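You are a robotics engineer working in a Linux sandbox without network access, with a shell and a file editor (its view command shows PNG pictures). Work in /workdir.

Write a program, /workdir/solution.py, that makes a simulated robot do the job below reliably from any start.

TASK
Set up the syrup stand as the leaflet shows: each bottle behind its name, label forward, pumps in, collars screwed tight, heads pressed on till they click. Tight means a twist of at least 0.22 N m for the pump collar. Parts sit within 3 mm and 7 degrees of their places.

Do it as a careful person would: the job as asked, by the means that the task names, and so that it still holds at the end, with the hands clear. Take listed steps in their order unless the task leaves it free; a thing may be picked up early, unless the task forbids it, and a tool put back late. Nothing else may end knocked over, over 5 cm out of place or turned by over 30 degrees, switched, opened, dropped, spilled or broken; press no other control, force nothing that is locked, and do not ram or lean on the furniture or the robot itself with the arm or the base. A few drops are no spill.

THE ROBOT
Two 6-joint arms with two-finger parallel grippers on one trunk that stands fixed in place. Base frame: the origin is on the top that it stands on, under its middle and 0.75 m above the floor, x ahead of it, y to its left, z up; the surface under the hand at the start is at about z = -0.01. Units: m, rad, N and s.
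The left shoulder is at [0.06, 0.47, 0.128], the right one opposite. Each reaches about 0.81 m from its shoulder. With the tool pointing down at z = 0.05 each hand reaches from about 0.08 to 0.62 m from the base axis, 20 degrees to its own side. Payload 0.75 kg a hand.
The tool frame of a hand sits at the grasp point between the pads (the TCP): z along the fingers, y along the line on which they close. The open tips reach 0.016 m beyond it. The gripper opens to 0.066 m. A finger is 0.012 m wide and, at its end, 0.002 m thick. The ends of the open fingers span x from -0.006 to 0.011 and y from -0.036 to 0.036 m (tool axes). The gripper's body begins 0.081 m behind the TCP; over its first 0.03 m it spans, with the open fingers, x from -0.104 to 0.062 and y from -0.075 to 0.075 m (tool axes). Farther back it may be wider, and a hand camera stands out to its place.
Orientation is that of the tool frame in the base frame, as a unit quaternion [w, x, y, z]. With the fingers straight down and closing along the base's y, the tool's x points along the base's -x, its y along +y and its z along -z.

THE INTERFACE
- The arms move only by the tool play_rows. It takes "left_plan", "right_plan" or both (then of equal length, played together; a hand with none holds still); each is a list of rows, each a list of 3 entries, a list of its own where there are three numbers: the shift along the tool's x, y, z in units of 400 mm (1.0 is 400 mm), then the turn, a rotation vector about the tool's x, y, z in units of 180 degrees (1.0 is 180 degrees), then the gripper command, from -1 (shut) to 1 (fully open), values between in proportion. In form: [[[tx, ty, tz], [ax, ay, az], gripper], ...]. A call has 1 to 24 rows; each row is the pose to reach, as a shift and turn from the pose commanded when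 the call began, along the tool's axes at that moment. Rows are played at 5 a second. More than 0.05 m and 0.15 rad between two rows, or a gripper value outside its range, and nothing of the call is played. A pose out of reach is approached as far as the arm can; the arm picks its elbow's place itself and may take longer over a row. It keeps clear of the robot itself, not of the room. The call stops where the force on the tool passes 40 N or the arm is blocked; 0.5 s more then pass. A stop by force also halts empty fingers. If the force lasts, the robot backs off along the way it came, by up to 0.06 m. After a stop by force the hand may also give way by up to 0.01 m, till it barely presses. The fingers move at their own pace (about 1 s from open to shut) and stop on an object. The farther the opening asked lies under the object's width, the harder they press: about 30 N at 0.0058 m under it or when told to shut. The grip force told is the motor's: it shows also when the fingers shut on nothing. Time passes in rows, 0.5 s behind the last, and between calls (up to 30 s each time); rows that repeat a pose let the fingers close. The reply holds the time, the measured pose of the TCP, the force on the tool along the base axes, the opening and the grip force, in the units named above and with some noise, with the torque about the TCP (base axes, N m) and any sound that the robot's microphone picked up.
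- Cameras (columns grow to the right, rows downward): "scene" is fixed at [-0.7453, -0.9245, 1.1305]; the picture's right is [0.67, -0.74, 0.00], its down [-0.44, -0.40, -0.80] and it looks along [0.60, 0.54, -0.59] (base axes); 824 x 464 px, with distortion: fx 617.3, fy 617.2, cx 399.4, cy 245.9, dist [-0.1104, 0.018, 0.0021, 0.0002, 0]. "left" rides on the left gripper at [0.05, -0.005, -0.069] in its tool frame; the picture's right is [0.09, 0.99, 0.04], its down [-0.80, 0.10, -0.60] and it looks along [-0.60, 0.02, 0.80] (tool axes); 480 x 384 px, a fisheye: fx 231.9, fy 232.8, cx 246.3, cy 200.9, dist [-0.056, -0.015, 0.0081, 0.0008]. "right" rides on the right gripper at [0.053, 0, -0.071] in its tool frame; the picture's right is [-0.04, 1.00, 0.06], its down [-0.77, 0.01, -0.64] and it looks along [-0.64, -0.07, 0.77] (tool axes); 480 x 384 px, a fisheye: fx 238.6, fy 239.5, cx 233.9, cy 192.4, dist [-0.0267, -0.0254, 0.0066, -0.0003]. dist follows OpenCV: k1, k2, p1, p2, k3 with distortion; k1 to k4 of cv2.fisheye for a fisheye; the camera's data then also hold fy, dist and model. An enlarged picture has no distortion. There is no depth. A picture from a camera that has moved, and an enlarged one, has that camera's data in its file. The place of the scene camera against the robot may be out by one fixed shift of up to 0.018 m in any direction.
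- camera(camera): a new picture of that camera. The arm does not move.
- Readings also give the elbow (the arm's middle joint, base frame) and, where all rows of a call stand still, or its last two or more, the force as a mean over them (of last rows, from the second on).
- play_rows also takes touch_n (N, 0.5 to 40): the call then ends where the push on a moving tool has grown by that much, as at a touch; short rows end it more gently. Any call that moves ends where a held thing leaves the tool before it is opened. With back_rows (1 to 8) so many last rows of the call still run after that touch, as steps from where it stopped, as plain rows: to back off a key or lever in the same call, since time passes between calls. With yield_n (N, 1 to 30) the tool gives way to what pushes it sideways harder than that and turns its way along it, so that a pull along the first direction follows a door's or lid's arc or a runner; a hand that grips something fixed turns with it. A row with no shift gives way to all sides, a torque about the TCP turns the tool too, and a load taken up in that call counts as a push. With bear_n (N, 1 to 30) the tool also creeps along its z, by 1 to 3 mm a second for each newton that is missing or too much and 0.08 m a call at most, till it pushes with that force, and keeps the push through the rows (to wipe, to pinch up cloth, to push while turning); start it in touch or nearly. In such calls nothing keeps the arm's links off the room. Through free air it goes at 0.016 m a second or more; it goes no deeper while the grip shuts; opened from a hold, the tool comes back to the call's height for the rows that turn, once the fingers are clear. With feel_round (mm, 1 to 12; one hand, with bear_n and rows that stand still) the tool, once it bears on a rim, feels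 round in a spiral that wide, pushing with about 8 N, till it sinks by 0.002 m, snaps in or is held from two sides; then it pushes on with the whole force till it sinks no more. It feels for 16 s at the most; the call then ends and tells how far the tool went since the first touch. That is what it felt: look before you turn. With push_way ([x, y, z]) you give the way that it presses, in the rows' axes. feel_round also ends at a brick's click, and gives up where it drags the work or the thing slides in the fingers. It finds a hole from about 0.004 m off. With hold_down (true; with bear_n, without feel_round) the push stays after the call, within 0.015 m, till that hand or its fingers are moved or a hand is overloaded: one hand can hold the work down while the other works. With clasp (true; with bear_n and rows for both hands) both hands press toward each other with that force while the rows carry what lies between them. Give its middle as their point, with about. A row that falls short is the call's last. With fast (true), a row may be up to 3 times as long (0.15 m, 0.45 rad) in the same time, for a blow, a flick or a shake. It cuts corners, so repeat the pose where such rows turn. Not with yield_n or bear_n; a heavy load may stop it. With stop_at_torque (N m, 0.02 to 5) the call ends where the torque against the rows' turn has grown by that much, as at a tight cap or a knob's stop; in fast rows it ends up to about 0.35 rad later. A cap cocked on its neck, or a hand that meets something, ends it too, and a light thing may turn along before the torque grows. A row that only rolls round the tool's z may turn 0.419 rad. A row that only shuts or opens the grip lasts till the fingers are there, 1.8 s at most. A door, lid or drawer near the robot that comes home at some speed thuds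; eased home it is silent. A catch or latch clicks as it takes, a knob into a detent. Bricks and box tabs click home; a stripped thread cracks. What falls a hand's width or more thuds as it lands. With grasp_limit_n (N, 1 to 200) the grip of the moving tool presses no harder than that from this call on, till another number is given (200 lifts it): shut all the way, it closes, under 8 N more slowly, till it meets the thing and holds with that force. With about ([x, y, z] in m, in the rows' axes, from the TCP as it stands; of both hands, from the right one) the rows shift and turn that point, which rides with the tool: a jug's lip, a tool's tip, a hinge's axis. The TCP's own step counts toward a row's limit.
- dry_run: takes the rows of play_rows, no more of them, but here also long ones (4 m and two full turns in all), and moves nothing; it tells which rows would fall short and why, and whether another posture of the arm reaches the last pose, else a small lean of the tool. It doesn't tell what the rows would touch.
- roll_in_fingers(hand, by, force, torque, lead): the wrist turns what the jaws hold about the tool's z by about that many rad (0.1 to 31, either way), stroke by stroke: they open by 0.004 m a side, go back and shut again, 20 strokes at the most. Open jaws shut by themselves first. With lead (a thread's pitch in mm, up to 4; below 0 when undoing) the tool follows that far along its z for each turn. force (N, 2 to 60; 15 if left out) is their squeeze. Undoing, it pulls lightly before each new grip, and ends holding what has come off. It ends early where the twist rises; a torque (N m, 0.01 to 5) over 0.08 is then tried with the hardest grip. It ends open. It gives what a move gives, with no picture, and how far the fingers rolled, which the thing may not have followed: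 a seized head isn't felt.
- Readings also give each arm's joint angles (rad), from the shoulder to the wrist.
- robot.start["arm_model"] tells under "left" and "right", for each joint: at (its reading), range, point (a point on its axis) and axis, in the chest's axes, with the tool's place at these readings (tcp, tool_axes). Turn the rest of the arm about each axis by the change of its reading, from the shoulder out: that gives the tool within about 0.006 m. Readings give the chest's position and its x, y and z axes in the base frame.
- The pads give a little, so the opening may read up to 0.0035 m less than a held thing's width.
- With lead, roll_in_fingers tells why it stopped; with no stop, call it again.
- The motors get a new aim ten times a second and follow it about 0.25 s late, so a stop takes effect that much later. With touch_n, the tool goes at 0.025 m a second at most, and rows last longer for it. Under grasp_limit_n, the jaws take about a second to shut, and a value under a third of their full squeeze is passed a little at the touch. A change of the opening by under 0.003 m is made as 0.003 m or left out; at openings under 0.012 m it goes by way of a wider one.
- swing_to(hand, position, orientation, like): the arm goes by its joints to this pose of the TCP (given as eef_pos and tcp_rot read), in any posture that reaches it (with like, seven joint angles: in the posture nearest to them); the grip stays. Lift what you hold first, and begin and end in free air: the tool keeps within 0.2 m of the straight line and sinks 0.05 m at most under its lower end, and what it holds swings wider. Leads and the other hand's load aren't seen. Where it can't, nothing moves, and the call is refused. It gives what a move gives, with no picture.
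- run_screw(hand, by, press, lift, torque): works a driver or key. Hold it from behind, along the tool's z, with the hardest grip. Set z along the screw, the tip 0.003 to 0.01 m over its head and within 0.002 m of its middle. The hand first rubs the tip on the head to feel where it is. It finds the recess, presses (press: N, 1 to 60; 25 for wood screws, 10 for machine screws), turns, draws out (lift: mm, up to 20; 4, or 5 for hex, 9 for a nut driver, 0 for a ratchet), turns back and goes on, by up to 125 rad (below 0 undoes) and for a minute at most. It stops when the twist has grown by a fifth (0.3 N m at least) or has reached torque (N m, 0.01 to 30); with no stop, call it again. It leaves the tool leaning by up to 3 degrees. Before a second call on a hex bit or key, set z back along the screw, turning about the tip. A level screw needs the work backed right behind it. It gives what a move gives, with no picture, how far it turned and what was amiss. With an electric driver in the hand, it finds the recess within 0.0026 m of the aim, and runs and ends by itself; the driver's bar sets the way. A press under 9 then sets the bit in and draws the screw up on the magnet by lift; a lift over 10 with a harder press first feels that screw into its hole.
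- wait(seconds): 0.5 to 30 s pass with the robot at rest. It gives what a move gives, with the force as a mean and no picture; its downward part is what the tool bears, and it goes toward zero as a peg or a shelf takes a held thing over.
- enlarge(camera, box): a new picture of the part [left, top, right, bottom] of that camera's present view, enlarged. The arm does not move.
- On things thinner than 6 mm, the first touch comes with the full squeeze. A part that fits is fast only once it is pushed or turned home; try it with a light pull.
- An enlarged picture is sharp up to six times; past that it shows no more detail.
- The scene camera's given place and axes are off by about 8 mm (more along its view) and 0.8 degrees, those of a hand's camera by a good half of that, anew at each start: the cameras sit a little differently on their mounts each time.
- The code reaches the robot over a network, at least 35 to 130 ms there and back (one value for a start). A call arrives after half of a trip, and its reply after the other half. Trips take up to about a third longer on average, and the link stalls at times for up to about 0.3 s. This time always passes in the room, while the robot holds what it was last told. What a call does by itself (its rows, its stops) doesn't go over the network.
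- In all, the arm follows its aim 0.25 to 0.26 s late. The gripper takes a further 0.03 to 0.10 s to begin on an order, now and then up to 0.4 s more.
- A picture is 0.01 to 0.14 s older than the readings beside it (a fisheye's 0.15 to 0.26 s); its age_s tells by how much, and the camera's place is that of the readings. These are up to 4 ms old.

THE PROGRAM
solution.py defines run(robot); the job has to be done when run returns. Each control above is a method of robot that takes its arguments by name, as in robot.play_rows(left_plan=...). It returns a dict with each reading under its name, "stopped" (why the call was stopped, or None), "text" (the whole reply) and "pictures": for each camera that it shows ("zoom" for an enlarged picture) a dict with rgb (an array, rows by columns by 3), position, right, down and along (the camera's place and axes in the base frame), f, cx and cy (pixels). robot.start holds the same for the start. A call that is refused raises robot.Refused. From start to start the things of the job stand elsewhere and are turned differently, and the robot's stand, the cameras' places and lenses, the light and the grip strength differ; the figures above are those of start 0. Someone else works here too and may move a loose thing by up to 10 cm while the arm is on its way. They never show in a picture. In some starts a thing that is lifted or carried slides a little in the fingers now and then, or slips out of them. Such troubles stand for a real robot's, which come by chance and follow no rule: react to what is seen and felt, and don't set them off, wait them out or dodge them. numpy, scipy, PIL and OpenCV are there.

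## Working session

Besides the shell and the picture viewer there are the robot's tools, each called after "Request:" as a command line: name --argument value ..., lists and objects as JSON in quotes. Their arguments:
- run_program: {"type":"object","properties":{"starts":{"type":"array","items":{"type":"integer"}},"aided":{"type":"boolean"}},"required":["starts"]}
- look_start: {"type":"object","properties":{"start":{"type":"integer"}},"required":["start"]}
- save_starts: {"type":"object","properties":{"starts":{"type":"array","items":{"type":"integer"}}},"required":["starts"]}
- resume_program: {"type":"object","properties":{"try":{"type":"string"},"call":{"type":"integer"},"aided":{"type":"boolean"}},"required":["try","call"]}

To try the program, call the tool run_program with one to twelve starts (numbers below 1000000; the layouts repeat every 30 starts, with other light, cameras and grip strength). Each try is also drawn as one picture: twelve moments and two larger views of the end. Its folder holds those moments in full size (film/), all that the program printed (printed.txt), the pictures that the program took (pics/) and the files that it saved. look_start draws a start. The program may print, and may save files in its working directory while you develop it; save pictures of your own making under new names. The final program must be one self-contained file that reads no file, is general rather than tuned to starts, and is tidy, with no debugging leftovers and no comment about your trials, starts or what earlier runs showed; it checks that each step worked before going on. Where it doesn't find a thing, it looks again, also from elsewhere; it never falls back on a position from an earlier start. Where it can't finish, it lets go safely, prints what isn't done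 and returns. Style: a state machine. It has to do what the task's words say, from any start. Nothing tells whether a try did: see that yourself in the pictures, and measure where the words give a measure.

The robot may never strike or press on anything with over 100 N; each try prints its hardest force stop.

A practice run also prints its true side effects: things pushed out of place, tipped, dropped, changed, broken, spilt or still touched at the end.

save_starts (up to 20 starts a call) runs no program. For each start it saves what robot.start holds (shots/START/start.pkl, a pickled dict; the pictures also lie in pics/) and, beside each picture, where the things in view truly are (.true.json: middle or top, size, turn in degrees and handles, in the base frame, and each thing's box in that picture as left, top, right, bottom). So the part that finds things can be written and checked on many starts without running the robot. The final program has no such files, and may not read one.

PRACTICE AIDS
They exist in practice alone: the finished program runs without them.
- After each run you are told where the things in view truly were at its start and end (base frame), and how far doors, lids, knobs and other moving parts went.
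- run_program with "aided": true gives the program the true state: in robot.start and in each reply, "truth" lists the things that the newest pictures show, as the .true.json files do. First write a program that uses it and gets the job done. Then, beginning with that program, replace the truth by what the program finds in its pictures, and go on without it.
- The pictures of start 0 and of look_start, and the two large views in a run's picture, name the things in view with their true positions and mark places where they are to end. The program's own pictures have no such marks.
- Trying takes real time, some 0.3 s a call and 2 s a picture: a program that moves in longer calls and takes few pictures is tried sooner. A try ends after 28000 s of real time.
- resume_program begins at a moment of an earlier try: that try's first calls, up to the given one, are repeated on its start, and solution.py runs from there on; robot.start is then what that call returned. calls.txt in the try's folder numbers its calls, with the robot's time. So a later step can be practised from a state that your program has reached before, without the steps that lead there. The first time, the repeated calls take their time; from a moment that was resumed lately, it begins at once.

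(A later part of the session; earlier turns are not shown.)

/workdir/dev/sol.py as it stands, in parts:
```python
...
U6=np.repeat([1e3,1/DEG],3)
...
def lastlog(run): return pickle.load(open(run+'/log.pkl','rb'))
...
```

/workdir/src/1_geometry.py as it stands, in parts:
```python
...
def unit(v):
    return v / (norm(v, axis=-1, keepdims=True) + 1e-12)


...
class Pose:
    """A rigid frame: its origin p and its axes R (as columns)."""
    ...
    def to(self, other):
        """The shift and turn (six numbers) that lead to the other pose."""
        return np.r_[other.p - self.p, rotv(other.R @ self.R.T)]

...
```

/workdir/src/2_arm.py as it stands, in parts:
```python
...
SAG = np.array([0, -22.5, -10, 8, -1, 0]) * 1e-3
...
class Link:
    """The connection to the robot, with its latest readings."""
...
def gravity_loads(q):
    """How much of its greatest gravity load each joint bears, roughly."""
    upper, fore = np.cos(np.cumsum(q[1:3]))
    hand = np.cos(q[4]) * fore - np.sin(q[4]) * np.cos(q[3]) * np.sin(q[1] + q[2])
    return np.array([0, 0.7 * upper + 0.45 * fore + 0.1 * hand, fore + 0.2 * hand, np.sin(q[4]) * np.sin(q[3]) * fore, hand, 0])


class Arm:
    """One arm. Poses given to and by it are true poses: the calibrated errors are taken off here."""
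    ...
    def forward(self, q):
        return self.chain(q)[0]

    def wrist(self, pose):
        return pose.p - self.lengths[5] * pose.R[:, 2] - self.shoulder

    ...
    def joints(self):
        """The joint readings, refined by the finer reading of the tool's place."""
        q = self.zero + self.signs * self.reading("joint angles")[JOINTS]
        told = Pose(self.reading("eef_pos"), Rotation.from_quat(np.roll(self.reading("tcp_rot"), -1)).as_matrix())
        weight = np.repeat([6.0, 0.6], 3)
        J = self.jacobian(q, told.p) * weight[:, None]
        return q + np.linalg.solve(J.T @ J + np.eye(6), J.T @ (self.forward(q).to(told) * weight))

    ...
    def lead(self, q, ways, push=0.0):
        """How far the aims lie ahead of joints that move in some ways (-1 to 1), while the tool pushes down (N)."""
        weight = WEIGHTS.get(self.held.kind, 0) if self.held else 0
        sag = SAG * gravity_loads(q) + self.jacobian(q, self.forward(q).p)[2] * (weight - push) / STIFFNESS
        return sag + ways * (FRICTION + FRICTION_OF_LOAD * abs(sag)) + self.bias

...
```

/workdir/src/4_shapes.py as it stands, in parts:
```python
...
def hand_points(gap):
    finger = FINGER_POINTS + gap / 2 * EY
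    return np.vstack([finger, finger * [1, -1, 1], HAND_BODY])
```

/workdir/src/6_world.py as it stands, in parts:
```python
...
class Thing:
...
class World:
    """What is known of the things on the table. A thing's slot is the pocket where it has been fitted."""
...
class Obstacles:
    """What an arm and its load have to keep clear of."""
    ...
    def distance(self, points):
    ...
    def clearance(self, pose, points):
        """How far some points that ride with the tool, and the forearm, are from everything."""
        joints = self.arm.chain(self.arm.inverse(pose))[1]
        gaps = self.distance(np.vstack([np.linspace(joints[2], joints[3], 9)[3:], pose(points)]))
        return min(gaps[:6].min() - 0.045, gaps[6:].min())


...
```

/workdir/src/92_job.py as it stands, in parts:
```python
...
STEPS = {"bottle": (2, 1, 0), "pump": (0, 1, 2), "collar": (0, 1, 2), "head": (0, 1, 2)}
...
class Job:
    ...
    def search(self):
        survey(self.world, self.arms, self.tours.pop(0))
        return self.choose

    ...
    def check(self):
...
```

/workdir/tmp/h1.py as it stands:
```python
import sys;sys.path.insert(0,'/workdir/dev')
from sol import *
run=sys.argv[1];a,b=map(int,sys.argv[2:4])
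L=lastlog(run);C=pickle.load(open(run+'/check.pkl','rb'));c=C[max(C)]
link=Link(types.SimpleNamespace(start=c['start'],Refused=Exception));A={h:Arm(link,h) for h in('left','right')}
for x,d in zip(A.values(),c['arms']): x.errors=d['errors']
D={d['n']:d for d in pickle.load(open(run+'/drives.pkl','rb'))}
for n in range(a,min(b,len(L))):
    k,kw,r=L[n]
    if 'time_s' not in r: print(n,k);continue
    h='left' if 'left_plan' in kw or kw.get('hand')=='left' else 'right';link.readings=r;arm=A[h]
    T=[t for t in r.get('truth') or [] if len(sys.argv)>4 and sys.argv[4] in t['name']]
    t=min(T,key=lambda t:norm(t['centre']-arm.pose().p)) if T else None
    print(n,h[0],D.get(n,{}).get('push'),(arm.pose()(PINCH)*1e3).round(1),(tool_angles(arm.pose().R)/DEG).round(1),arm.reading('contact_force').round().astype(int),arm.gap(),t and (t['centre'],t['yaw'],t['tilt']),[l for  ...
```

```bash
cd /workdir && ./rng 032_start42 540 560 200; echo; grep -E "^\[[0-9]+\] (TAKE|RECOVER|SEARCH|ACCEPT|SCREW|PRESS)" runs/032_start43/out.txt | ./sq 110; echo; ./rng 032_start43 140 175; ./rng 032_start43 350 372
```

```text
[542] measure pump True .9 95 d [1.1 -.5 -. -. -.3 .] at [388.9 -263.6 23.9] -77.4 ([.388, -.257, .092], 77.0, 0, [.022, .163])
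[542] gauge_collar -.3 ([.388, -.257, .119], 162.0, 0, [.111, .127])
[543] ACCEPT collar 2 [-.1 . -.2 -. . 92.8] ([.388, -.257, .119], 162.0, 0, [.111, .127])
[543] TAKE 543 head 0 1.02 right [-69. 10. .] -33
[547] measure head True .9 70 d [1.4 .4 .6 -.1 -.1 .] at [203. -363.7 .1] -128.9 ([.191, -.349, .01], -128.0, 0, [.0, .02])
[548] TEXT play_rows ['right hand out of reach, approached as far as the arm can: row 2 (row 2: the arm would meet the robo']
[549] RECOVER 549 the right arm was stopped: out of reach 52 1019.7
[551] TAKE 551 head 0 .94 right [-69. 20. .] -33
[553] measure head True .92 72 d [.1 -.2 -.1 -.1 -.1 .] at [203. -363.9 .1] -128.9 ([.191, -.349, .01], -128.0, 0, [.0, .02])
[559] hold head 1.0 1.0 d [. .3 -1.2 -.1 -.5 -.] gap .0221 32.6 at [202.9 -365. 19.5] -129.1 1.2 ([.191, -.35, .029], -129.0, 0, [.019, .039])
[559] PLACE 559 53 1030.9

[66] SEARCH 66 9 152.3
[140] TAKE 140 mint bottle 2 .77 left [26. 35. .] 6
[152] RECOVER 152 the left arm was stopped: stopped in row 6 (left hand): the held thing left the tool; the co
[156] SEARCH 156 21 289.4
[162] TAKE 162 mint bottle 2 .69 left [28. 45. -.] 6
[191] ACCEPT mint bottle 2 [-.1 -.6 .4 . -.3 -.1] ([.415, -.014, .057], -84.0, 0, [.0, .115])
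[191] TAKE 191 vanilla bottle 0 1.02 left [-92. 15. .] -84
[224] ACCEPT vanilla bottle 0 [.9 -1.1 1.2 -.2 -.2 -.1] ([.399, .139, .057], -84.0, 0, [.0, .115])
[224] TAKE 224 cherry bottle None .2 left [92. 25. -.] 150
[250] TAKE 250 cherry bottle 1 .85 left [61. 5. .] -84
[280] ACCEPT cherry bottle 1 [1.1 -.5 2.6 -.1 -.3 -.2] ([.408, .062, .057], -84.0, 0, [.0, .115])
[280] TAKE 280 pump 0 .17 right [126. 58. -1.] 81
[317] ACCEPT pump 0 [-.6 -.4 .7 -. -.2 44.2] ([.4, .138, .085], -156.0, 0, [.013, .156])
[317] TAKE 317 pump 1 .62 right [141. 40. -1.] 51
[355] ACCEPT pump 1 [-.3 -.5 -1. .4 -.4 .] ([.407, .063, .085], -96.0, 0, [.013, .156])
[355] TAKE 355 pump 2 .94 right [6. 30. .] 36
[363] RECOVER 363 the pump is not in the fingers 44 636.7
[366] SEARCH 366 44 642.2
[388] TAKE 388 pump 2 .75 right [72. 30. -.] 36
[424] ACCEPT pump 2 [1.4 .4 1.9 . -.7 75.3] ([.416, -.013, .085], 71.0, 0, [.013, .156])
[424] TAKE 424 collar 0 1.02 left [75. 10. .] -9
[454] SCREW 454 51 769.7
[491] ACCEPT collar 0 [-.1 .1 -.8 -. -. 83.7] ([.399, .14, .112], -129.0, 0, [.104, .12])
[491] TAKE 491 collar 1 1.02 left [15. 10. .] -69
[521] SCREW 521 54 896.8
[559] ACCEPT collar 1 [.2 -.1 -1. -. -. 83.7] ([.406, .063, .112], -96.0, 0, [.104, .12])
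[559] TAKE 559 collar 2 .94 right [15. 20. .] 36
[825] RECOVER 825 the collar doesn't go in 61 1313.9
[993] SCREW 993 68 1520.9
[1094] ACCEPT collar 2 [-.2 -.1 -.5 -. . 83.7] ([.415, -.014, .112], -10.0, 0, [.104, .12])
[1094] TAKE 1094 head 0 1.02 left [-22. 10. .] -24
[1122] PRESS 1122 76 1714.3
[1127] ACCEPT head 0 [-.5 .7 -.7 -.2 -.2 .8] ([.385, .139, .156], -83.0, 2, [.145, .168])
[1127] TAKE 1127 head 1 .94 left [8. 20. .] -24
[1136] RECOVER 1136 the head has slid in the fingers 79 1733.7
[1145] TAKE 1145 head 1 .89 left [8. 10. .] -24
[1173] PRESS 1173 84 1785.6
[1195] ACCEPT head 1 [-1. -.8 -2.6 -.4 .1 -1.] ([.392, .061, .157], -84.0, 2, [.146, .167])
[1195] TAKE 1195 head None .04 right [-150. 20. .] -60
[1200] RECOVER 1200 the head is not where it was 88 1832.6
[1201] SEARCH 1201 88 1835.2
[1213] TAKE 1213 head None .08 right [-118. 10. .] -30
[1241] TAKE 1241 head 2 .77 right [136. 30. .] 21
[1272] PRESS 1272 95 1965.4
[1293] ACCEPT head 2 [1.1 .2 -.9 .5 . .7] ([.4, -.016, .156], -83.0, 3, [.145, .168])

[140] measure pump True .86 130 d [.6 .9 2.1 .3 -.4 -.] at [404.1 -197.7 3.1] 6.0 ([.41, -.197, .073], -113.0, 0, [.002, .145])
[140] TAKE 140 mint bottle 2 .77 left [26. 35. .] 6
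[143] measure mint bottle True .83 119 d [.3 -1.1 .4 -.4 . -.2] at [265.5 281.9 -9.7] -64.4 ([.271, .281, .048], -64.0, 0, [-.009, .105])
[150] hold mint bottle .79 .79 d [-1.3 -. .5 .1 -. -.1] gap .0484 29.2 at [265.9 282.8 8.7] -64.4 .3 ([.271, .282, .067], -64.0, 0, [.009, .124])
[150] PLACE 150 21 277.9
[151] TEXT play_rows ['stopped in row 6 (left hand): the held thing left the tool; the commanded pose is now the measured o']
[152] RECOVER 152 the left arm was stopped: stopped in row 6 (left hand): the held thing left the tool; the commanded pose is now the measured one 21 283.1
[156] SEARCH 156 21 289.4
[160] measure mint bottle True .83 122 d [4. -3.8 -1.4 -.1 -.2 28.1] at [262. 272.2 -11.2] 28.1 ([.267, .272, .048], -63.0, 0, [-.009, .105])
[160] label {2: .02}
[162] measure mint bottle True .83 124 d [-.8 .9 .8 .1 -.2 -.4] at [261.2 273.1 -10.4] 27.7 ([.267, .272, .048], -63.0, 0, [-.009, .105])
[162] label {3: .98}
[162] TAKE 162 mint bottle 2 .69 left [28. 45. -.] 6
[164] measure mint bottle True .78 92 d [.1 -.6 -.1 -.4 .5 -.2] at [261.3 272.5 -10.5] -62.5 ([.267, .272, .048], -63.0, 0, [-.009, .105])
[173] hold mint bottle .84 .85 d [-.7 -. -.3 . -.4 -.] gap .0484 29.1 at [260.6 274.5 8.7] -62.1 .4 ([.265, .274, .067], -62.0, 0, [.009, .124])
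[173] PLACE 173 23 317.8
[175] hold mint bottle .73 .73 d [.5 .1 -.6 -.1 -.4 .1] gap .0484 29.0 at [410.5 -11.4 35.5] -83.6 .6 ([.417, -.012, .092], -84.0, 1, [.035, .15])
[351] lower 16 left 8.1 [-1.2 -1.8 -8.1 -.6 .4 -.1] [-4. -3. 7.] ([.409, .064, .085], -97.0, 1, [.014, .156])
[354] CHECK 354 43 624.7
[355] measure pump True .85 133 d [-2.3 -2.5 -.8 .4 -.4 -.] at [401. 62.6 14.1] -83.7 ([.407, .063, .085], -96.0, 0, [.013, .156])
[355] ACCEPT pump 1 [-.3 -.5 -1. .4 -.4 .] ([.407, .063, .085], -96.0, 0, [.013, .156])
[355] TAKE 355 pump 2 .94 right [6. 30. .] 36
[357] measure pump True .9 140 d [.6 -.2 -2. -.2 -.2 -.] at [302.9 -209.5 .5] 6.0 ([.308, -.208, .073], 114.0, 0, [.002, .145])
[363] RECOVER 363 the pump is not in the fingers 44 636.7
[366] SEARCH 366 44 642.2
[370] measure pump False .41 62 d [4. 3.7 2.5 -. -.1 -.] at [343.8 -243.8 3.8] 27.0 ([.308, -.208, .073], 107.0, 0, [.002, .145])
[371] measure pump False .42 62 d [5.5 -2.7 -1.7 .1 . .] at [391.5 -226.7 -.4] 27.0 ([.308, -.208, .073], 107.0, 0, [.002, .145])
[372] measure pump False .27 41 d [-.9 11.8 -1.2 -.1 .1 .] at [431.3 -188.7 .1] 27.0 ([.308, -.208, .073], 107.0, 0, [.002, .145])
```

```bash
cd /workdir && python3 tmp/h1.py runs/032_start43 357 366 'syrup pump' | ./sq 130; ./rng 032_start43 559 1010 140 | awk 'NR<16 || NR%6==0' ; ./rng 032_start43 985 1094 100 | grep -E "gauge|plan_str|lower"; ./rng 032_start43 1128 1195 150; python3 - <<'EOF'
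import pickle
L=pickle.load(open('/workdir/runs/032_start42/log.pkl','rb'));print([l for l in L[548][2]['text'].split('\n') if 'reach' in l])
EOF
```

```text
357 enlarge
358 r .0 [302. -209.9 157.4] [6. 30.4 .2] [0 0 3] .0325 ([.308, -.208, .073], 114.0, 0) 
359 r .0 [302. -208.9 119.4] [6. 30.5 -.2] [1 0 3] .0325 ([.308, -.208, .073], 114.0, 0) 
360 r .0 [302.6 -209.3 113.2] [5.6 30.4 -.1] [0 0 2] .0325 ([.308, -.208, .073], 114.0, 0) 
361 r .0 [301.5 -210.1 112.8] [6. 30.1 -.6] [1 2 0] .0325 ([.308, -.208, .073], 114.0, 0) 
362 r .0 [301.9 -209. 113.2] [5.9 30.4 -.2] [1 3 1] .0325 ([.308, -.208, .073], 114.0, 0) 
363 r None [301.9 -209. 113.2] [5.9 30.4 -.2] [1 4 1] .0235 ([.308, -.208, .073], 107.0, 0) 
364 r .0 [301.9 -208.9 113.2] [5.9 30.4 -.2] [2 1 0] .0235 ([.308, -.208, .073], 107.0, 0) 
365 r None [301.9 -208.9 113.2] [5.9 30.4 -.2] [0 2 0] .0356 ([.308, -.208, .073], 107.0, 0) 
[559] ACCEPT collar 1 [.2 -.1 -1. -. -. 83.7] ([.406, .063, .112], -96.0, 0, [.104, .12])
[559] TAKE 559 collar 2 .94 right [15. 20. .] 36
[564] measure collar True .94 67 d [-1.1 -1.7 .4 -.1 -.5 -.] at [257.1 74.5 -9.3] -.0 ([.264, .075, -.001], -60.0, 0, [-.009, .007])
[579] hold collar .83 .83 d [1.1 .2 .8 .1 -3.3 -.] gap .0319 29.0 at [259.1 79.5 13.6] .1 4.0 ([.266, .081, .022], -60.0, 1, [.013, .03])
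[579] PLACE 579 56 1014.5
[581] measure pump True .77 114 d [-.1 -.2 -. -.1 -.2 -.] at [409.9 -13.2 14.6] -8.4 ([.416, -.013, .085], 71.0, 0, [.013, .156])
[582] hold collar .83 .83 d [.5 -. -.4 .3 -2.1 -.1] gap .0319 29.3 at [420.8 1.3 204.2] 21.1 10.9 ([.427, .001, .211], -39.0, 7, [.201, .222
[596] lower 4 left 20.3 [-1.3 -2.3 -20.3 -.8 .6 .1] [6. 8. 2.] ([.417, -.011, .147], -39.0, 3, [.138, .156])
[598] hold collar .86 .86 d [-.2 .1 .3 -. -.1 .] gap .0319 29.3 at [410.5 -10.3 134.6] 21.3 1.5 ([.418, -.01, .142], -39.0, 2, [.133, .151])
[603] lower 3 left 14.0 [-1.7 -2. -14. -1. .7 .] [4. 5. 2.] ([.417, -.011, .141], -39.0, 3, [.132, .15])
[611] lower 5 left 4.3 [-1.3 -2. -4.3 -.7 .5 -.2] [4. 5. 3.] ([.417, -.012, .131], -39.0, 3, [.122, .14])
[617] lower 3 left 16.1 [-1.8 -2.5 -16.1 -1.4 1. -.] [-5. -5. -2.] ([.418, -.01, .143], -39.0, 2, [.134, .152])
[623] lower 3 left 13.6 [-1.5 -1.3 -13.6 -.8 .6 -.2] [-4. -4. -2.] ([.416, -.012, .141], -39.0, 3, [.132, .15])
[625] hold collar .69 .85 d [-. -. .1 -. -.1 .] gap .0319 28.9 at [410. -11.4 133.5] 21.5 1.5 ([.417, -.011, .141], -39.0, 2, [.132, .15])
[638] lower 11 left 3.7 [-1.1 -1.5 -3.7 -1. .9 -.1] [-2. -2. 2.] ([.418, -.012, .131], -39.0, 3, [.122, .14])
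[672] lower 3 left 19.1 [-2. -2.3 -19.1 -1.4 1.3 -.] [3. 4. 2.] ([.419, -.01, .146], -39.0, 2, [.138, .155])
[738] hold collar .86 .88 d [. -. -. .1 -. -.] gap .0319 29.0 at [408.7 -12.2 135.4] 20.8 .9 ([.416, -.011, .143], -39.0, 3, [.134, .152])
[774] lower 4 left 14.0 [-1. -2.6 -14. -.8 .6 .] [2. 4. 1.] ([.414, -.011, .142], -39.0, 4, [.132, .151])
[815] lower 3 left 13.9 [-.2 -1.6 -13.9 -.7 .1 -.1] [-2. -3. -2.] ([.414, -.01, .141], -39.0, 3, [.132, .15])
[844] lower 3 left 14.0 [-1.4 -1.2 -14. -.5 .3 -.3] [-3. -4. -2.] ([.418, -.011, .141], -39.0, 3, [.132, .15])
[880] hold collar .8 .8 d [.2 .1 -.5 . 1.1 .] gap .0319 29.2 at [410.9 -9.5 136.5] 21.2 .9 ([.418, -.009, .144], -39.0, 3, [.135, .153])
[913] lower 6 left 14.4 [-1. -1.6 -14.4 -. .1 .1] [4. 5. 1.] ([.416, -.01, .141], -39.0, 3, [.132, .15])
[960] lower 9 left 5.7 [-1.1 -2.2 -5.7 -1. .7 .3] [2. 3. 10.] ([.417, -.009, .132], -39.0, 1, [.124, .14])
[993] SCREW 993 68 1520.9
[1004] gauge_collar 4.1 ([.415, -.012, .116], -138.0, 0, [.108, .124])
[990] lower 8 left 8.0 [-2.4 -1. -8. -.4 .4 .] [-5. -9. 2.] ([.416, -.012, .121], -39.0, 4, [.112, .
[993] plan_stroke right 15 [105. 16. .]
[995] gauge_collar 5.1 ([.416, -.013, .117], -37.0, 0, [.109, .125])
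[1004] gauge_collar 4.1 ([.415, -.012, .116], -138.0, 0, [.108, .124])
[1013] gauge_collar 3.4 ([.415, -.012, .115], 118.0, 0, [.108, .123])
[1036] gauge_collar 2.2 ([.414, -.012, .115], -3.0, 0, [.107, .122])
[1059] gauge_collar 1.4 ([.415, -.012, .114], -127.0, 0, [.106, .122])
[1068] gauge_collar .4 ([.415, -.012, .113], 130.0, 0, [.105, .121])
[1077] gauge_collar -.3 ([.415, -.013, .112], 25.0, 0, [.104, .12])
[1093] gauge_collar -.5 ([.415, -.014, .112], -10.0, 0, [.104, .12])
[1129] measure head True .94 73 d [.4 .9 .7 -.1 -.2 .1] at [247. -19.1 -10.9] -51.9 ([.242, -.028, .001], -52.0, 0, [-.009, .011])
[1136] hold head .16 1.0 d [-2.7 .1 -4.5 .4 -2.8 -1.6] gap .0221 29.2 at [248. -18.4 9.8] -50.2 3.0 ([.242, -.028, .021], -51.0, 1, [.011, .032])
[1136] RECOVER 1136 the head has slid in the fingers 79 1733.7
[1142] lower 6 left 12.5 [.4 1. -12.5 .7 .4 .2] [-1. 3. 10.] ([.241, -.029, .004], -53.0, 2, [-.007, .014])
[1145] TAKE 1145 head 1 .89 left [8. 10. .] -24
[1147] measure head True .95 70 d [.1 .2 -2.4 -.1 -.2 -1.3] at [246.8 -20. -10.7] -53.3 ([.242, -.029, .001], -53.0, 0, [-.009, .011])
[1156] hold head 1.0 1.0 d [.8 .1 -1.4 -.3 -1. -1.6] gap .0224 29.1 at [247.3 -16.4 7.] -51.5 .8 ([.242, -.026, .018], -52.0, 0, [.008, .028])
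[1156] PLACE 1156 79 1759.5
[1158] measure pump True .8 79 d [1. -1.6 1.8 -.6 -.5 -.] at [400.5 62.6 16.3] -83.7 ([.406, .063, .085], -97.0, 0, [.013, .156])
[1160] hold head .78 .79 d [.3 -. -.5 -.2 -1.4 -.1] gap .0224 29.5 at [399.9 63.5 168.7] -83.6 .9 ([.393, .062, .179], -84.0, 1, [.168, .189])
[1164] lower 2 left 1.0 [.4 .2 -1. .7 .6 .2] [-. . 4.] ([.392, .061, .164], -84.0, 2, [.153, .175])
[1170] press False [1.1 -.3 4.4 .8 .9 .2] [9, 16, 14, 19, 18]
[1173] PRESS 1173 84 1785.6
[1175] measure head True .89 72 d [-.9 -.4 -3.2 -1. -1.7 -.8] at [398.4 62.7 150.1] -84.5 ([.391, .061, .16], -84.0, 2, [.149, .171])
[1185] lower 4 left 10.5 [.1 -.3 -10.5 .7 .6 -.2] [3. -3. 8.] 
[1191] TEXT play_rows ['heard: snap']
[1191] press True [.1 -1.4 -6.1 1.2 .9 -.2] [11, 10, 13, 16, 22]
[1194] CHECK 1194 85 1813.2
[1195] measure head True .86 70 d [-1. -.8 -2.6 -.4 .1 -1.] at [398.3 62.3 145.1] -84.7 ([.392, .061, .157], -84.0, 2, [.146, .167])
[1195] ACCEPT head 1 [-1. -.8 -2.6 -.4 .1 -1.] ([.392, .061, .157], -84.0, 2, [.146, .167])
[1195] TAKE 1195 head None .04 right [-150. 20. .] -60
["right hand out of reach, approached as far as the arm can: row 2 (row 2: the arm would meet the robot's body; short by 0.003 m and 0.0 rad)"]
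```

```bash
cd /workdir && cat > tmp/d1.py <<'EOF'
import sys;sys.path.insert(0,'/workdir/dev')
from sol import *
run='runs/'+sys.argv[1];a,b=map(int,sys.argv[2:4]);L=lastlog(run)
D=pickle.load(open(run+'/drives.pkl','rb'));last={}
for d in D:
    if a<=d['n']<=b and d['h'] in last:
        q0=last[d['h']];s=[1,2,4]
        print(d['n'],d['push'],d['learn'],'want',((d['want']-q0)*1e3)[s].round().astype(int),'got',((d['q']-q0)*1e3)[s].round().astype(int),'aim-q',((d['aim']-d['q'])*1e3)[s].round().astype(int),'dz',(d['J'][2]@(d['want']-q0)*1e3).round(1),(d['J'][2]@(d['q']-q0)*1e3).round(1),np.round(L[d['n']][2][d['h']+'_contact_force']).astype(int))
        q=d['q']
    last[d['h']]=d['q']
print(q,gravity_loads(q),SAG*gravity_loads(q)*1e3)
EOF
python3 tmp/d1.py 032_start43 565 623 | ./sq
```

```text
565 .0 .5 want [-7 39 -31] got [1 32 -27] aim-q [-48 12 -6] dz -7.2 -9.5 [2 10 -1]
566 .0 .35 want [0 1 1] got [-1 5 1] aim-q [-33 1 -1] dz -.2 -1.7 [0 0 -2]
567 .0 .35 want [-5 -5 2] got [-1 -28 19] aim-q [-48 16 -16] dz 4.4 9.0 [0 0 -2]
568 .0 .35 want [5 9 -2] got [15 -7 3] aim-q [-28 28 -14] dz -5.5 -6.5 [0 1 1]
569 .0 .35 want [-1 3 7] got [0 -1 13] aim-q [-46 16 -13] dz -.7 -.1 [1 3 -2]
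570 .0 .35 want [-1 2 -4] got [-1 1 0] aim-q [-46 14 -17] dz -.2 -.0 [0 -2 -2]
571 .0 .35 want [-1 2 -5] got [0 0 -4] aim-q [-46 14 -16] dz -.1 -.0 [-1 -2 -2]
572 .0 .5 want [0 56 -74] got [1 47 -76] aim-q [-31 21 -14] dz -15.4 -12.8 [1 5 1]
573 .0 .35 want [10 9 -4] got [11 1 -5] aim-q [-23 21 -14] dz -8.3 -6.4 [-1 -6 1]
574 .0 .35 want [0 1 10] got [1 -6 8] aim-q [-41 19 -8] dz -.6 1.2 [0 3 -1]
575 .0 .35 want [3 4 4] got [3 -1 6] aim-q [-23 17 -12] dz -3.1 -1.5 [-2 -8 4]
576 .0 .35 want [0 2 2] got [0 0 0] aim-q [-41 14 -8] dz -.4 .2 [0 -1 -1]
578 .0 .5 want [-25 -23 45] got [-17 -45 50] aim-q [-59 20 -15] dz 20.1 23.0 [1 5 -4]
580 .0 .5 want [-227 -191 168] got [-211 -236 182] aim-q [-66 42 -27] dz 190.1 196.8 [-1 -1 -3]
583 .0 .5 want [80 -59 159] got [95 -107 171] aim-q [-39 45 -25] dz -35.8 -28.4 [-4 -6 -3]
584 .0 .35 want [-17 67 -25] got [-11 42 -24] aim-q [-57 37 -19] dz -12.4 -7.1 [4 6 0]
585 .0 .35 want [-5 23 -1] got [-6 12 -7] aim-q [-50 23 -11] dz -4.9 -.3 [8 12 3]
586 .0 .35 want [-4 21 -2] got [-9 16 -5] aim-q [-46 17 -12] dz -4.7 .1 [-2 -2 -4]
587 .0 .35 want [-3 21 -11] got [1 9 -17] aim-q [-53 24 -8] dz -4.7 -2.8 [9 11 4]
588 .0 .35 want [0 0 16] got [-2 -14 18] aim-q [-33 21 -10] dz -1.1 5.0 [2 1 1]
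589 .0 .35 want [-6 33 -17] got [1 1 -6] aim-q [-56 44 -24] dz -7.3 -.6 [7 10 3]
590 .0 .5 want [-10 139 -106] got [-13 135 -117] aim-q [-47 17 -6] dz -37.6 -33.8 [9 10 2]
591 .0 .35 want [-1 22 -5] got [0 0 -3] aim-q [-51 33 -13] dz -6.7 -.2 [7 8 2]
592 .0 .35 want [-1 21 -2] got [0 1 1] aim-q [-51 32 -15] dz -6.6 -.3 [7 9 2]
593 .0 .35 want [-1 15 1] got [1 2 1] aim-q [-48 25 -9] dz -4.9 -1.3 [2 4 -1]
594 .0 .35 want [-1 15 -2] got [-1 -7 6] aim-q [-47 34 -21] dz -4.7 2.5 [4 6 1]
595 1.0 .35 want [-1 15 -1] got [-1 -9 5] aim-q [-45 37 -22] dz -4.8 3.4 [0 2 -1]
596 2.0 .35 want [-1 16 2] got [0 -3 6] aim-q [-45 32 -16] dz -5.1 .5 [6 8 2]
597 .0 .2 want [-3 40 -23] got [-3 23 -26] aim-q [-51 29 -14] dz -11.2 -4.8 [4 5 0]
599 .0 .35 want [-1 19 1] got [0 4 1] aim-q [-47 27 -13] dz -6.5 -1.6 [5 8 1]
600 .0 .35 want [0 13 1] got [0 0 1] aim-q [-42 25 -13] dz -4.6 -.2 [5 8 2]
601 .0 .35 want [0 15 -2] got [-2 3 -10] aim-q [-40 23 -8] dz -4.9 .7 [4 5 4]
602 1.0 .35 want [0 15 5] got [0 -4 9] aim-q [-38 31 -13] dz -5.4 .6 [4 6 1]
603 2.0 .35 want [0 15 -1] got [0 2 -2] aim-q [-36 26 -12] dz -5.1 -.7 [4 5 2]
604 .0 .2 want [0 15 0] got [0 4 -1] aim-q [-40 23 -13] dz -5.1 -1.2 [0 0 -1]
605 .0 .35 want [0 10 4] got [0 6 -1] aim-q [-40 16 -6] dz -3.7 -2.4 [7 8 2]
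606 .0 .35 want [0 0 8] got [-1 -1 4] aim-q [-33 6 -5] dz -.6 .6 [-1 0 -2]
607 .0 .0 want [0 14 -8] got [1 14 -12] aim-q [-40 12 -8] dz -4.5 -4.7 [7 10 1]
608 .0 .0 want [0 14 -9] got [1 7 -11] aim-q [-37 18 -10] dz -4.4 -2.4 [5 7 2]
609 .0 .0 want [0 13 -5] got [0 1 -6] aim-q [-35 24 -10] dz -4.5 .3 [3 5 2]
610 1.0 .0 want [0 14 0] got [0 1 6] aim-q [-34 26 -15] dz -4.9 -.5 [1 0 1]
611 2.0 .0 want [0 12 -6] got [0 -2 -4] aim-q [-31 27 -13] dz -4.2 .6 [4 5 3]
612 .0 .2 want [0 -19 31] got [-2 -46 39] aim-q [-33 24 -15] dz 4.9 15.3 [-5 -7 -3]
613 .0 .35 want [-2 36 -24] got [0 20 -20] aim-q [-52 28 -17] dz -10.7 -6.1 [8 10 3]
614 .0 .35 want [0 13 0] got [-1 -2 1] aim-q [-33 26 -14] dz -4.6 1.1 [2 2 1]
615 .0 .35 want [0 15 -2] got [0 -4 0] aim-q [-34 30 -17] dz -5.2 1.5 [-1 -1 -1]
616 1.0 .35 want [0 15 2] got [-1 -1 10] aim-q [-33 28 -19] dz -5.4 .2 [-6 -7 -3]
617 2.0 .35 want [0 15 -8] got [1 0 -10] aim-q [-30 28 -14] dz -5.0 -.1 [-5 -5 -2]
618 .0 .2 want [0 22 -5] got [0 -5 -4] aim-q [-40 39 -18] dz -7.6 2.1 [2 2 0]
619 .0 .35 want [-2 30 4] got [1 17 2] aim-q [-53 26 -11] dz -10.1 -6.7 [9 10 2]
620 .0 .35 want [0 0 14] got [-2 -7 8] aim-q [-33 13 -7] dz -1.0 3.2 [-2 -2 0]
621 .0 .35 want [0 15 -2] got [0 2 -4] aim-q [-40 24 -12] dz -5.0 -.7 [6 7 3]
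622 1.0 .35 want [0 15 0] got [-1 2 4] aim-q [-37 26 -14] dz -5.1 -.4 [-1 0 -1]
623 2.0 .35 want [0 14 -5] got [0 0 -2] aim-q [-34 27 -18] dz -4.8 -.0 [-4 -4 -2]
[.92 -.74 .71 -.02 1.32 .25] [. .99 1.06 -.02 .28 .] [. -22.35 -10.56 -.15 -.28 .]
```

```bash
cd /workdir && cat > tmp/d2.py <<'EOF'
import sys;sys.path.insert(0,'/workdir/dev')
from sol import *
for r in sys.argv[1:]:
    run='runs/'+r;L=lastlog(run);C=pickle.load(open(run+'/check.pkl','rb'));c=C[max(C)]
    link=Link(types.SimpleNamespace(start=c['start'],Refused=Exception));A={h:Arm(link,h) for h in('left','right')}
    D=pickle.load(open(run+'/drives.pkl','rb'));print(r,'swings',[(n,l[1]['hand'][0]) for n,l in enumerate(L) if l[0]=='swing_to'])
    for h,a in A.items():
        E=[]
        for d in D:
            if d['h']==h and not d['push']:
                a.held=Thing(d['held'],Pose()) if d['held'] else None
                E.append(np.r_[d['n'],a.forward(d['q']+a.lead(d['q'],d['ways'])).to(a.forward(d['aim']))*U6])
        E=np.array(E)
        print(' ',h,' '.join('%d:%s'%(e[0,0],np.median(e[:,1:],axis=0).round(1)) for e in np.array_split(E,7)))
EOF
python3 tmp/d2.py 032_start43 032_start40 032_start36 | ./sq 400
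```

```text
032_start43 swings [(1, 'l'), (2, 'r'), (152, 'l'), (482, 'l'), (550, 'l'), (1084, 'r')]
 left 3:[.3 -.1 -.5 . . -.] 145:[-.4 .2 -.2 . . .] 204:[-.2 .5 -.6 .1 . .] 266:[-.2 .4 -1.5 .1 -. .] 469:[-.4 .1 -.5 .1 . .] 536:[-.7 .4 -.4 .1 -.1 -.1] 1135:[-.7 -.3 -.5 .1 -.1 -.3]
 right 4:[.8 -1.9 -.3 . .2 -.2] 338:[.3 -2.8 -.3 .1 .3 -.2] 588:[.1 -4.2 -1.7 .2 .6 -.2] 715:[-.2 -4.2 -1.3 .3 .7 -.2] 837:[-.5 -4.2 -2.3 .2 .8 -.2] 955:[-.5 -3.8 -.2 .4 .6 -.3] 1056:[-.1 -.4 -.7 . .1 -.1]
032_start40 swings [(1, 'l'), (2, 'r'), (418, 'l'), (489, 'r'), (567, 'r')]
 left 3:[-.4 -. -.8 . .1 .] 80:[.1 -.1 -.4 -.1 . .] 156:[-.7 -.5 -.3 . .1 -.] 186:[-.1 -.4 .1 -.1 .1 -.] 251:[-.1 -.3 -.7 -. .1 -.] 383:[-.2 -.2 .1 -. .1 -.2] 429:[-1.6 .1 -1.2 . -.2 -.2]
 right 4:[-.2 -. -.5 -. .1 -.] 203:[.2 -.4 -.3 .1 -. .] 280:[.5 -.4 -1.2 -.2 -.1 -.] 330:[-.7 -.6 -1.7 -.1 . .] 455:[-1. -.2 -.6 -.1 .2 .1] 524:[-.2 -.3 -.6 -.1 .1 -.1] 623:[-.3 -.2 -1.1 -. .1 .1]
032_start36 swings [(1, 'l'), (2, 'r'), (489, 'l'), (621, 'r'), (720, 'r')]
 left 3:[-.2 . -.8 .1 .1 -.] 122:[-.2 .1 -.7 .1 .1 .] 235:[.5 .2 .4 -.1 -.1 .1] 284:[.2 .7 -.8 .1 .1 .1] 458:[-.6 .8 -.8 . -.1 .] 651:[-1.9 1.5 -1.9 . -.2 .2] 769:[-2.8 1.9 -.5 -.1 -.3 .3]
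 right 4:[-.5 -.2 -.8 . .1 -.] 204:[-.3 . -.1 .1 . -.] 360:[-.2 -.3 -.7 -. . -.] 424:[-3.9 -.4 -.9 . .3 .2] 561:[-4.1 .4 -.1 .2 .3 -.] 629:[.1 -.1 -.5 -. .1 -.1] 732:[.2 -.5 -1.2 -.1 .1 -.]
```

```bash
cd /workdir && cat > tmp/d3.py <<'EOF'
import sys;sys.path.insert(0,'/workdir/dev')
from sol import *
r,h,lo,hi=sys.argv[1:]
run='runs/'+r;L=lastlog(run);C=pickle.load(open(run+'/check.pkl','rb'));c=C[max(C)]
link=Link(types.SimpleNamespace(start=c['start'],Refused=Exception));a=Arm(link,h)
o=[]
for d in pickle.load(open(run+'/drives.pkl','rb')):
    if d['h']==h and int(lo)<=d['n']<=int(hi):
        a.held=Thing(d['held'],Pose()) if d['held'] else None
        e=a.wrist(a.forward(d['aim']))-a.wrist(a.forward(d['q']+a.lead(d['q'],d['ways'],d['push'])))
        o.append('%d(%d,%.1f):%.1f'%(d['n'],d['rows'],d['q'][2],e@unit(a.wrist(a.forward(d['q'])))*1e3))
print(' '.join(o))
EOF
python3 tmp/d3.py 032_start36 right 360 450 | ./sq 2000; python3 tmp/d3.py 032_start43 right 130 370 | ./sq 2000
```

```text
360(4,1.0):-.3 361(4,1.0):-.8 362(4,1.0):-.7 363(4,1.0):-.2 364(4,1.1):.0 365(4,1.1):-1.0 366(4,1.1):-1.4 367(4,1.1):-1.2 368(4,1.1):-1.0 369(2,1.1):-.5 371(7,.9):-1.5 373(21,2.0):-1.3 375(2,2.1):-.4 376(6,2.2):-.1 377(3,2.2):-1.5 378(2,2.2):-.7 379(2,2.2):-.9 381(9,2.0):.1 383(7,1.9):.2 384(22,.8):-.5 386(2,.8):-.2 387(4,.9):-.1 388(7,1.0):-1.1 389(4,1.0):.0 390(4,1.1):-.8 391(4,1.1):.3 392(4,1.1):-.4 393(4,1.1):-.8 394(4,1.1):.1 395(4,1.1):-.8 396(4,1.2):-.6 397(4,1.2):-1.3 398(4,1.2):-2.3 399(4,1.2):-1.3 400(4,1.2):-1.9 401(2,1.2):-.4 403(7,1.0):-1.2 405(17,1.9):-.1 407(2,2.0):-.5 408(2,2.0):-.5 409(6,2.1):-.3 410(3,2.1):-.3 412(9,1.9):-.5 414(7,1.8):-.1 415(18,.8):.4 418(4,.9):-.1 419(7,1.0):-.7 420(4,1.0):-.9 421(4,1.1):-.8 422(4,1.1):-.1 423(4,1.1):-.4 424(4,1.1):-.3 425(4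,1.1):-.8 426(4,1.1):-.7 427(4,1.2):-1.0 428(4,1.2):-1.3 429(4,1.2):-1.6 430(4,1.2):-2.5 431(4,1.2):-1.6 432(2,1.2):-.7 434(7,1.0):-1.5 436(17,1.8):-.4
133(14,1.0):-.7 135(6,1.1):.4 137(5,1.3):-.5 141(10,1.8):1.0 283(23,1.3):-1.9 285(2,1.3):-3.1 286(2,1.3):-2.1 287(6,1.3):-1.1 288(3,1.4):-.2 289(2,1.4):-1.0 291(9,1.3):-.9 293(7,1.1):-.4 294(23,.6):-1.5 296(2,.6):-.7 297(3,.6):-.7 298(2,.6):-.1 299(4,.6):-1.2 300(7,.8):-2.2 301(4,.8):-.4 302(4,.8):-1.0 303(4,.8):-2.6 304(4,.8):-.7 305(4,.9):-1.3 306(4,.9):-2.1 307(4,.9):-2.1 308(4,.9):-.2 309(4,.9):-1.0 310(4,.9):-1.0 311(4,.9):-1.5 312(4,.9):-1.8 313(4,.9):-2.2 314(2,.9):-1.2 316(7,.8):-1.0 318(20,1.3):-1.2 320(2,1.3):-.5 321(6,1.4):-1.6 322(4,1.4):-1.0 323(2,1.4):-1.1 324(2,1.4):-1.0 325(2,1.4):-1.0 327(9,1.3):-.1 329(7,1.1):-.2 330(23,.7):-1.3 332(2,.6):-1.3 333(3,.7):-.7 334(4,.8):-1.3 335(7,.9):.6 336(4,.9):.1 337(4,1.0):-1.1 338(4,1.0):-.9 339(4,1.0):-1.6 340(4,1.0):-1.2 341(4,1.0):-1.9 342(4,1.0):-.0 343(4,1.0):-2.2 344(4,1.0):-2.2 345(4,1.0):-.8 346(4,1.0):-2.0 347(4,1.0):-.3 348(4,1.0):-1.8 349(4,1.0):-1.8 350(4,1.0):-2.1 351(4,1.0):-2.1 352(2,1.0):-1.2 354(7,.9):-1.3 356(17,1.9):.2 358(2,1.9):-.1 359(6,2.0):-1.3 360(3,2.0):-1.2 361(2,2.0):-1.3 362(2,2.0):-1.1 364(2,2.0):-1.1 366(12,1.8):-1.0 367(17,1.2):-1.3 369(5,1.2):-.4
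```

```bash
cd /workdir && cat > tmp/d4.py <<'EOF'
import sys,re;sys.path.insert(0,'/workdir/dev')
from sol import *
R=collections.defaultdict(list);F=[]
for run in sorted(glob.glob('runs/032_*')):
    kind=None
    for l in open(run+'/out.txt'):
        if '] TAKE' in l: kind=[k for k in STEPS if k in l][0]
        m=re.search(r'\[(\d+)\]\s+lower (\d+) left (\S+) \[.*?\] \[(.*?)\]',l)
        if m and not(run.endswith('43') and 580<int(m[1])<995):
            R[kind,float(m[3])>1.5].append((int(float(m[4].split()[2])),round(float(m[3]))))
    L=lastlog(run)
    for d in pickle.load(open(run+'/drives.pkl','rb')):
        if d['learn']==.5: F.append((L[d['n']][2][d['h']+'_contact_force'][2],run[-2:],d['n']))
for k,v in sorted(R.items()): print(k,sorted(v) if k[1] else sorted(x[0] for x in v))
print(sorted(F)[-14:])
C=pickle.load(open('runs/032_start42/check.pkl','rb'));c=C[543];L=lastlog('runs/032_start42')
link=Link(types.SimpleNamespace(start=c['start'],Refused=Exception));a=Arm(link,'right');link.readings=L[548][2]
w=World();w.things=[Thing('bottle',Pose([1,1,0]))]*3+[Thing('holder',Pose([1,1,0]))];o=Obstacles(w,a);P=a.forward(a.joints());h=hand_points(.043);d=o.distance(P(h));print(d.min(),h[d.argmin()],P(h)[d.argmin()],o.clearance(P,h))
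EOF
python3 tmp/d4.py | ./sq 700
```

```text
('bottle', False) [-3, -3, -2, -2, -2, -2, -2, -2, -1, -1, -1, -1, -1, -1, -1, -1, -1, -1, -1, -1, -1, 0, 0, 0, 0, 0, 0, 0, 0]
('bottle', True) [(5, 10), (6, 10), (8, 10), (8, 10), (8, 10), (8, 11), (9, 6), (9, 10), (9, 10), (10, 10), (10, 10), (10, 10), (11, 8), (11, 10), (11, 10), (11, 10), (11, 10), (11, 10), (12, 6), (12, 9), (12, 10), (12, 10), (12, 10), (12, 10), (12, 10), (12, 11), (12, 11), (13, 6), (13, 10), (13, 10), (13, 10), (13, 10), (13, 10), (13, 11), (14, 9), (14, 11), (16, 10), (17, 8), (17, 10), (17, 10)]
('collar', False) [-2, 1, 1, 1, 1, 1, 1, 1, 1, 1, 2, 2, 2, 2, 2, 2, 2, 2, 2, 2, 2, 3, 3, 3, 3, 3]
('collar', True) [(7, 8), (10, 10), (10, 10), (12, 5), (12, 6), (12, 11), (13, 4), (13, 5), (13, 6), (13, 6), (13, 7), (14, 4), (14, 5), (14, 5), (14, 5), (14, 5), (14, 6), (14, 6), (14, 6), (14, 6), (14, 7), (15, 3), (15, 5), (15, 6), (15, 6), (15, 6), (15, 11)]
('head', False) [-1, 1, 4, 4, 6, 7, 7, 7, 7, 8, 8, 8, 8, 8, 8, 8, 8, 8, 8, 9, 9, 9, 9, 10, 11, 11, 12]
('head', True) [(4, 2), (4, 2), (6, 6), (8, 10), (9, 7), (9, 11), (10, 12), (12, 10), (14, 7), (15, 10), (16, 8), (16, 11), (18, 9), (29, 4)]
('pump', True) [(7, 8), (7, 10), (10, 10), (10, 10), (11, 10), (11, 10), (11, 10), (12, 10), (12, 10), (13, 10), (13, 10), (13, 11), (13, 11), (13, 11), (14, 9), (14, 9), (14, 10), (14, 10), (14, 10), (14, 11), (14, 11), (14, 11), (14, 11), (15, 11), (17, 11), (17, 11), (18, 10)]
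[(4.7, '37', 52), (4.7, '41', 96), (4.8, '34', 349), (4.9, '39', 256), (4.9, '41', 323), (5.3, '43', 94), (5.4, '39', 71), (5.6, '38', 96), (6.0, '43', 96), (7.2, '43', 1219), (7.8, '37', 648), (15.1, '37', 632), (18.7, '37', 650), (23.8, '37', 634)]
.02438845823019431 [. -.02 .02] [.17 -.36 .03] .02438845823019431
```

```bash
cd /workdir && grep -E "lower .* (29|16|14|18)\.\] " runs/032_*/out.txt | grep -E "0\.1[5-8][0-9]?\], " | ./sq 170; ./rng 032_start36 738 800 150; grep -h "press " runs/032_*/out.txt | ./sq 80
```

```text
[738] measure head True .92 73 d [.7 -.3 -1.2 -.2 .1 -.] at [285.6 -67.7 -9.8] -97.1 ([.273, -.066, .001], -97.0, 0, [-.009, .011])
[749] hold head .25 .98 d [2.4 -.1 4. -.3 -1. -.2] gap .0231 26.1 at [285.7 -70.8 11.2] -97.0 1.4 ([.274, -.069, .022], -97.0, 0, [.011, .032])
[749] RECOVER 749 the head has slid in the fingers 55 1354.1
[757] lower 8 left 10.0 [-1.2 2.9 -10. 1. .5 .1] [2. -5. 12.] ([.275, -.069, .001], -97.0, 0, [-.009, .011])
[760] TAKE 760 head 0 .94 left [-37. 20. -.] -23
[762] measure head True .92 72 d [2.1 . -2.4 -.1 -.1 -.] at [289.9 -71.4 -9.4] -97.2 ([.277, -.07, .001], -97.0, 0, [-.009, .011])
[770] hold head 1.0 1.0 d [-.4 -.1 1.4 -.1 -.9 -.] gap .0231 26.5 at [290. -73.1 8.8] -97.0 .8 ([.278, -.071, .02], -97.0, 0, [.009, .03])
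[770] PLACE 770 56 1383.3
[772] measure pump True .86 83 d [.6 .2 .7 -.2 -.4 -.] at [389.1 67.7 15.] -98.4 ([.39, .068, .086], 129.0, 0, [.014, .158])
[774] hold head .98 .98 d [-. -. .1 -.2 -.5 -.3] gap .0231 25.2 at [391.6 66.5 174.8] -83.1 .8 ([.379, .065, .186], -83.0, 0, [.175, .196])
[787] lower 11 left 1.9 [-.3 1.9 -1.9 .2 .1 -.1] [-. -. 4.] ([.375, .065, .167], -83.0, 1, [.156, .178])
[789] hold head 1.0 1.0 d [. -. -. -. .2 -.1] gap .0231 25.8 at [389.8 65.5 168.3] -83.0 .4 ([.377, .064, .179], -83.0, 1, [.169, .19])
[641] press True [-.3 .1 -.3 -.3 . -.1] [8, 13, 12, 17, 18]
[716] press False [.7 .1 1.9 -.3 .1 -.2] [15, 16, 18, 20, 19]
[738] press True [.3 1.9 -4.7 -2.1 1.8 -.] [12, 16, 14, 19, 22]
[768] press True [-.2 . .9 -.1 .1 -.3] [14, 14, 17, 19, 16]
[569] press True [.8 -.9 4.7 .6 .2 .1] [13, 15, 19, 18, 18]
[645] press True [.4 .1 -.9 -1. .2 -.4] [10, 11, 16, 15, 17]
[678] press False [.7 .4 .1 -.2 -.2 -.] [13, 15, 17, 19, 18]
[697] press True [-. 1. -5.9 -1.6 1.2 .4] [10, 14, 16, 18, 17]
[826] press True [.5 -1. -1.2 -.7 -.5 -.3] [9, 10, 12, 17, 17]
[855] press True [1.3 .4 3.8 -1.4 1.3 -.2] [12, 15, 19, 21, 20]
[912] press True [-.2 .3 -.5 -.4 .2 .] [12, 17, 18, 22, 21]
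[594] press True [.6 -.8 8.2 -.1 -.1 -.3] [16, 20, 19, 19, 19]
[626] press True [.3 .1 6.4 -.2 .2 -.2] [16, 17, 16, 19, 18]
[686] press True [.2 -.1 1.1 . . -.3] [15, 16, 18, 19, 17]
[670] press False [1.1 . .4 -1.6 .4 -.9] [15, 15, 19, 19, 19]
[690] press True [.1 .1 -2.8 -2.8 1.9 -.4] [15, 16, 18, 19, 18]
[723] press True [.5 -.3 -1. -.2 .2 .1] [12, 13, 15, 21, 19]
[754] press True [.1 .1 -.8 -.6 .2 -.2] [9, 10, 16, 20, 16]
[613] press True [-.3 -. 1.6 2.4 1.1 .3] [12, 12, 18, 18, 17]
[648] press True [-.4 -.1 -1.5 -1.4 .7 -.2] [12, 11, 15, 17, 13]
[678] press True [-.2 .6 -.1 -.5 .3 -.2] [14, 17, 19, 20, 18]
[635] press True [.1 -.3 -1.9 -1.1 .8 -.4] [13, 12, 18, 18, 20]
[663] press True [. -.4 -.8 -1. 1.1 -.3] [10, 16, 17, 19, 18]
[695] press True [-.1 -.1 -1.4 -.2 .4 .1] [12, 15, 14, 18, 17]
[576] press True [-.1 -.1 -1.3 -1. 1. -.3] [11, 15, 20, 22, 19]
[608] press True [-.2 .2 -.3 -.2 .4 -.2] [12, 15, 15, 16, 22]
[638] press True [.4 -.3 -1.2 . .2 -.1] [13, 14, 14, 18, 16]
[1119] press True [.5 -1.1 .3 .7 .8 .1] [6, 11, 15, 15, 13]
[1170] press False [1.1 -.3 4.4 .8 .9 .2] [9, 16, 14, 19, 18]
[1191] press True [.1 -1.4 -6.1 1.2 .9 -.2] [11, 10, 13, 16, 22]
[1269] press False [1.2 .4 5. -.8 .6 -.7] [13, 13, 17, 18, 17]
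[1289] press True [-.3 .2 -6.1 -1.2 1. -.3] [10, 17, 14, 19, 21]
```

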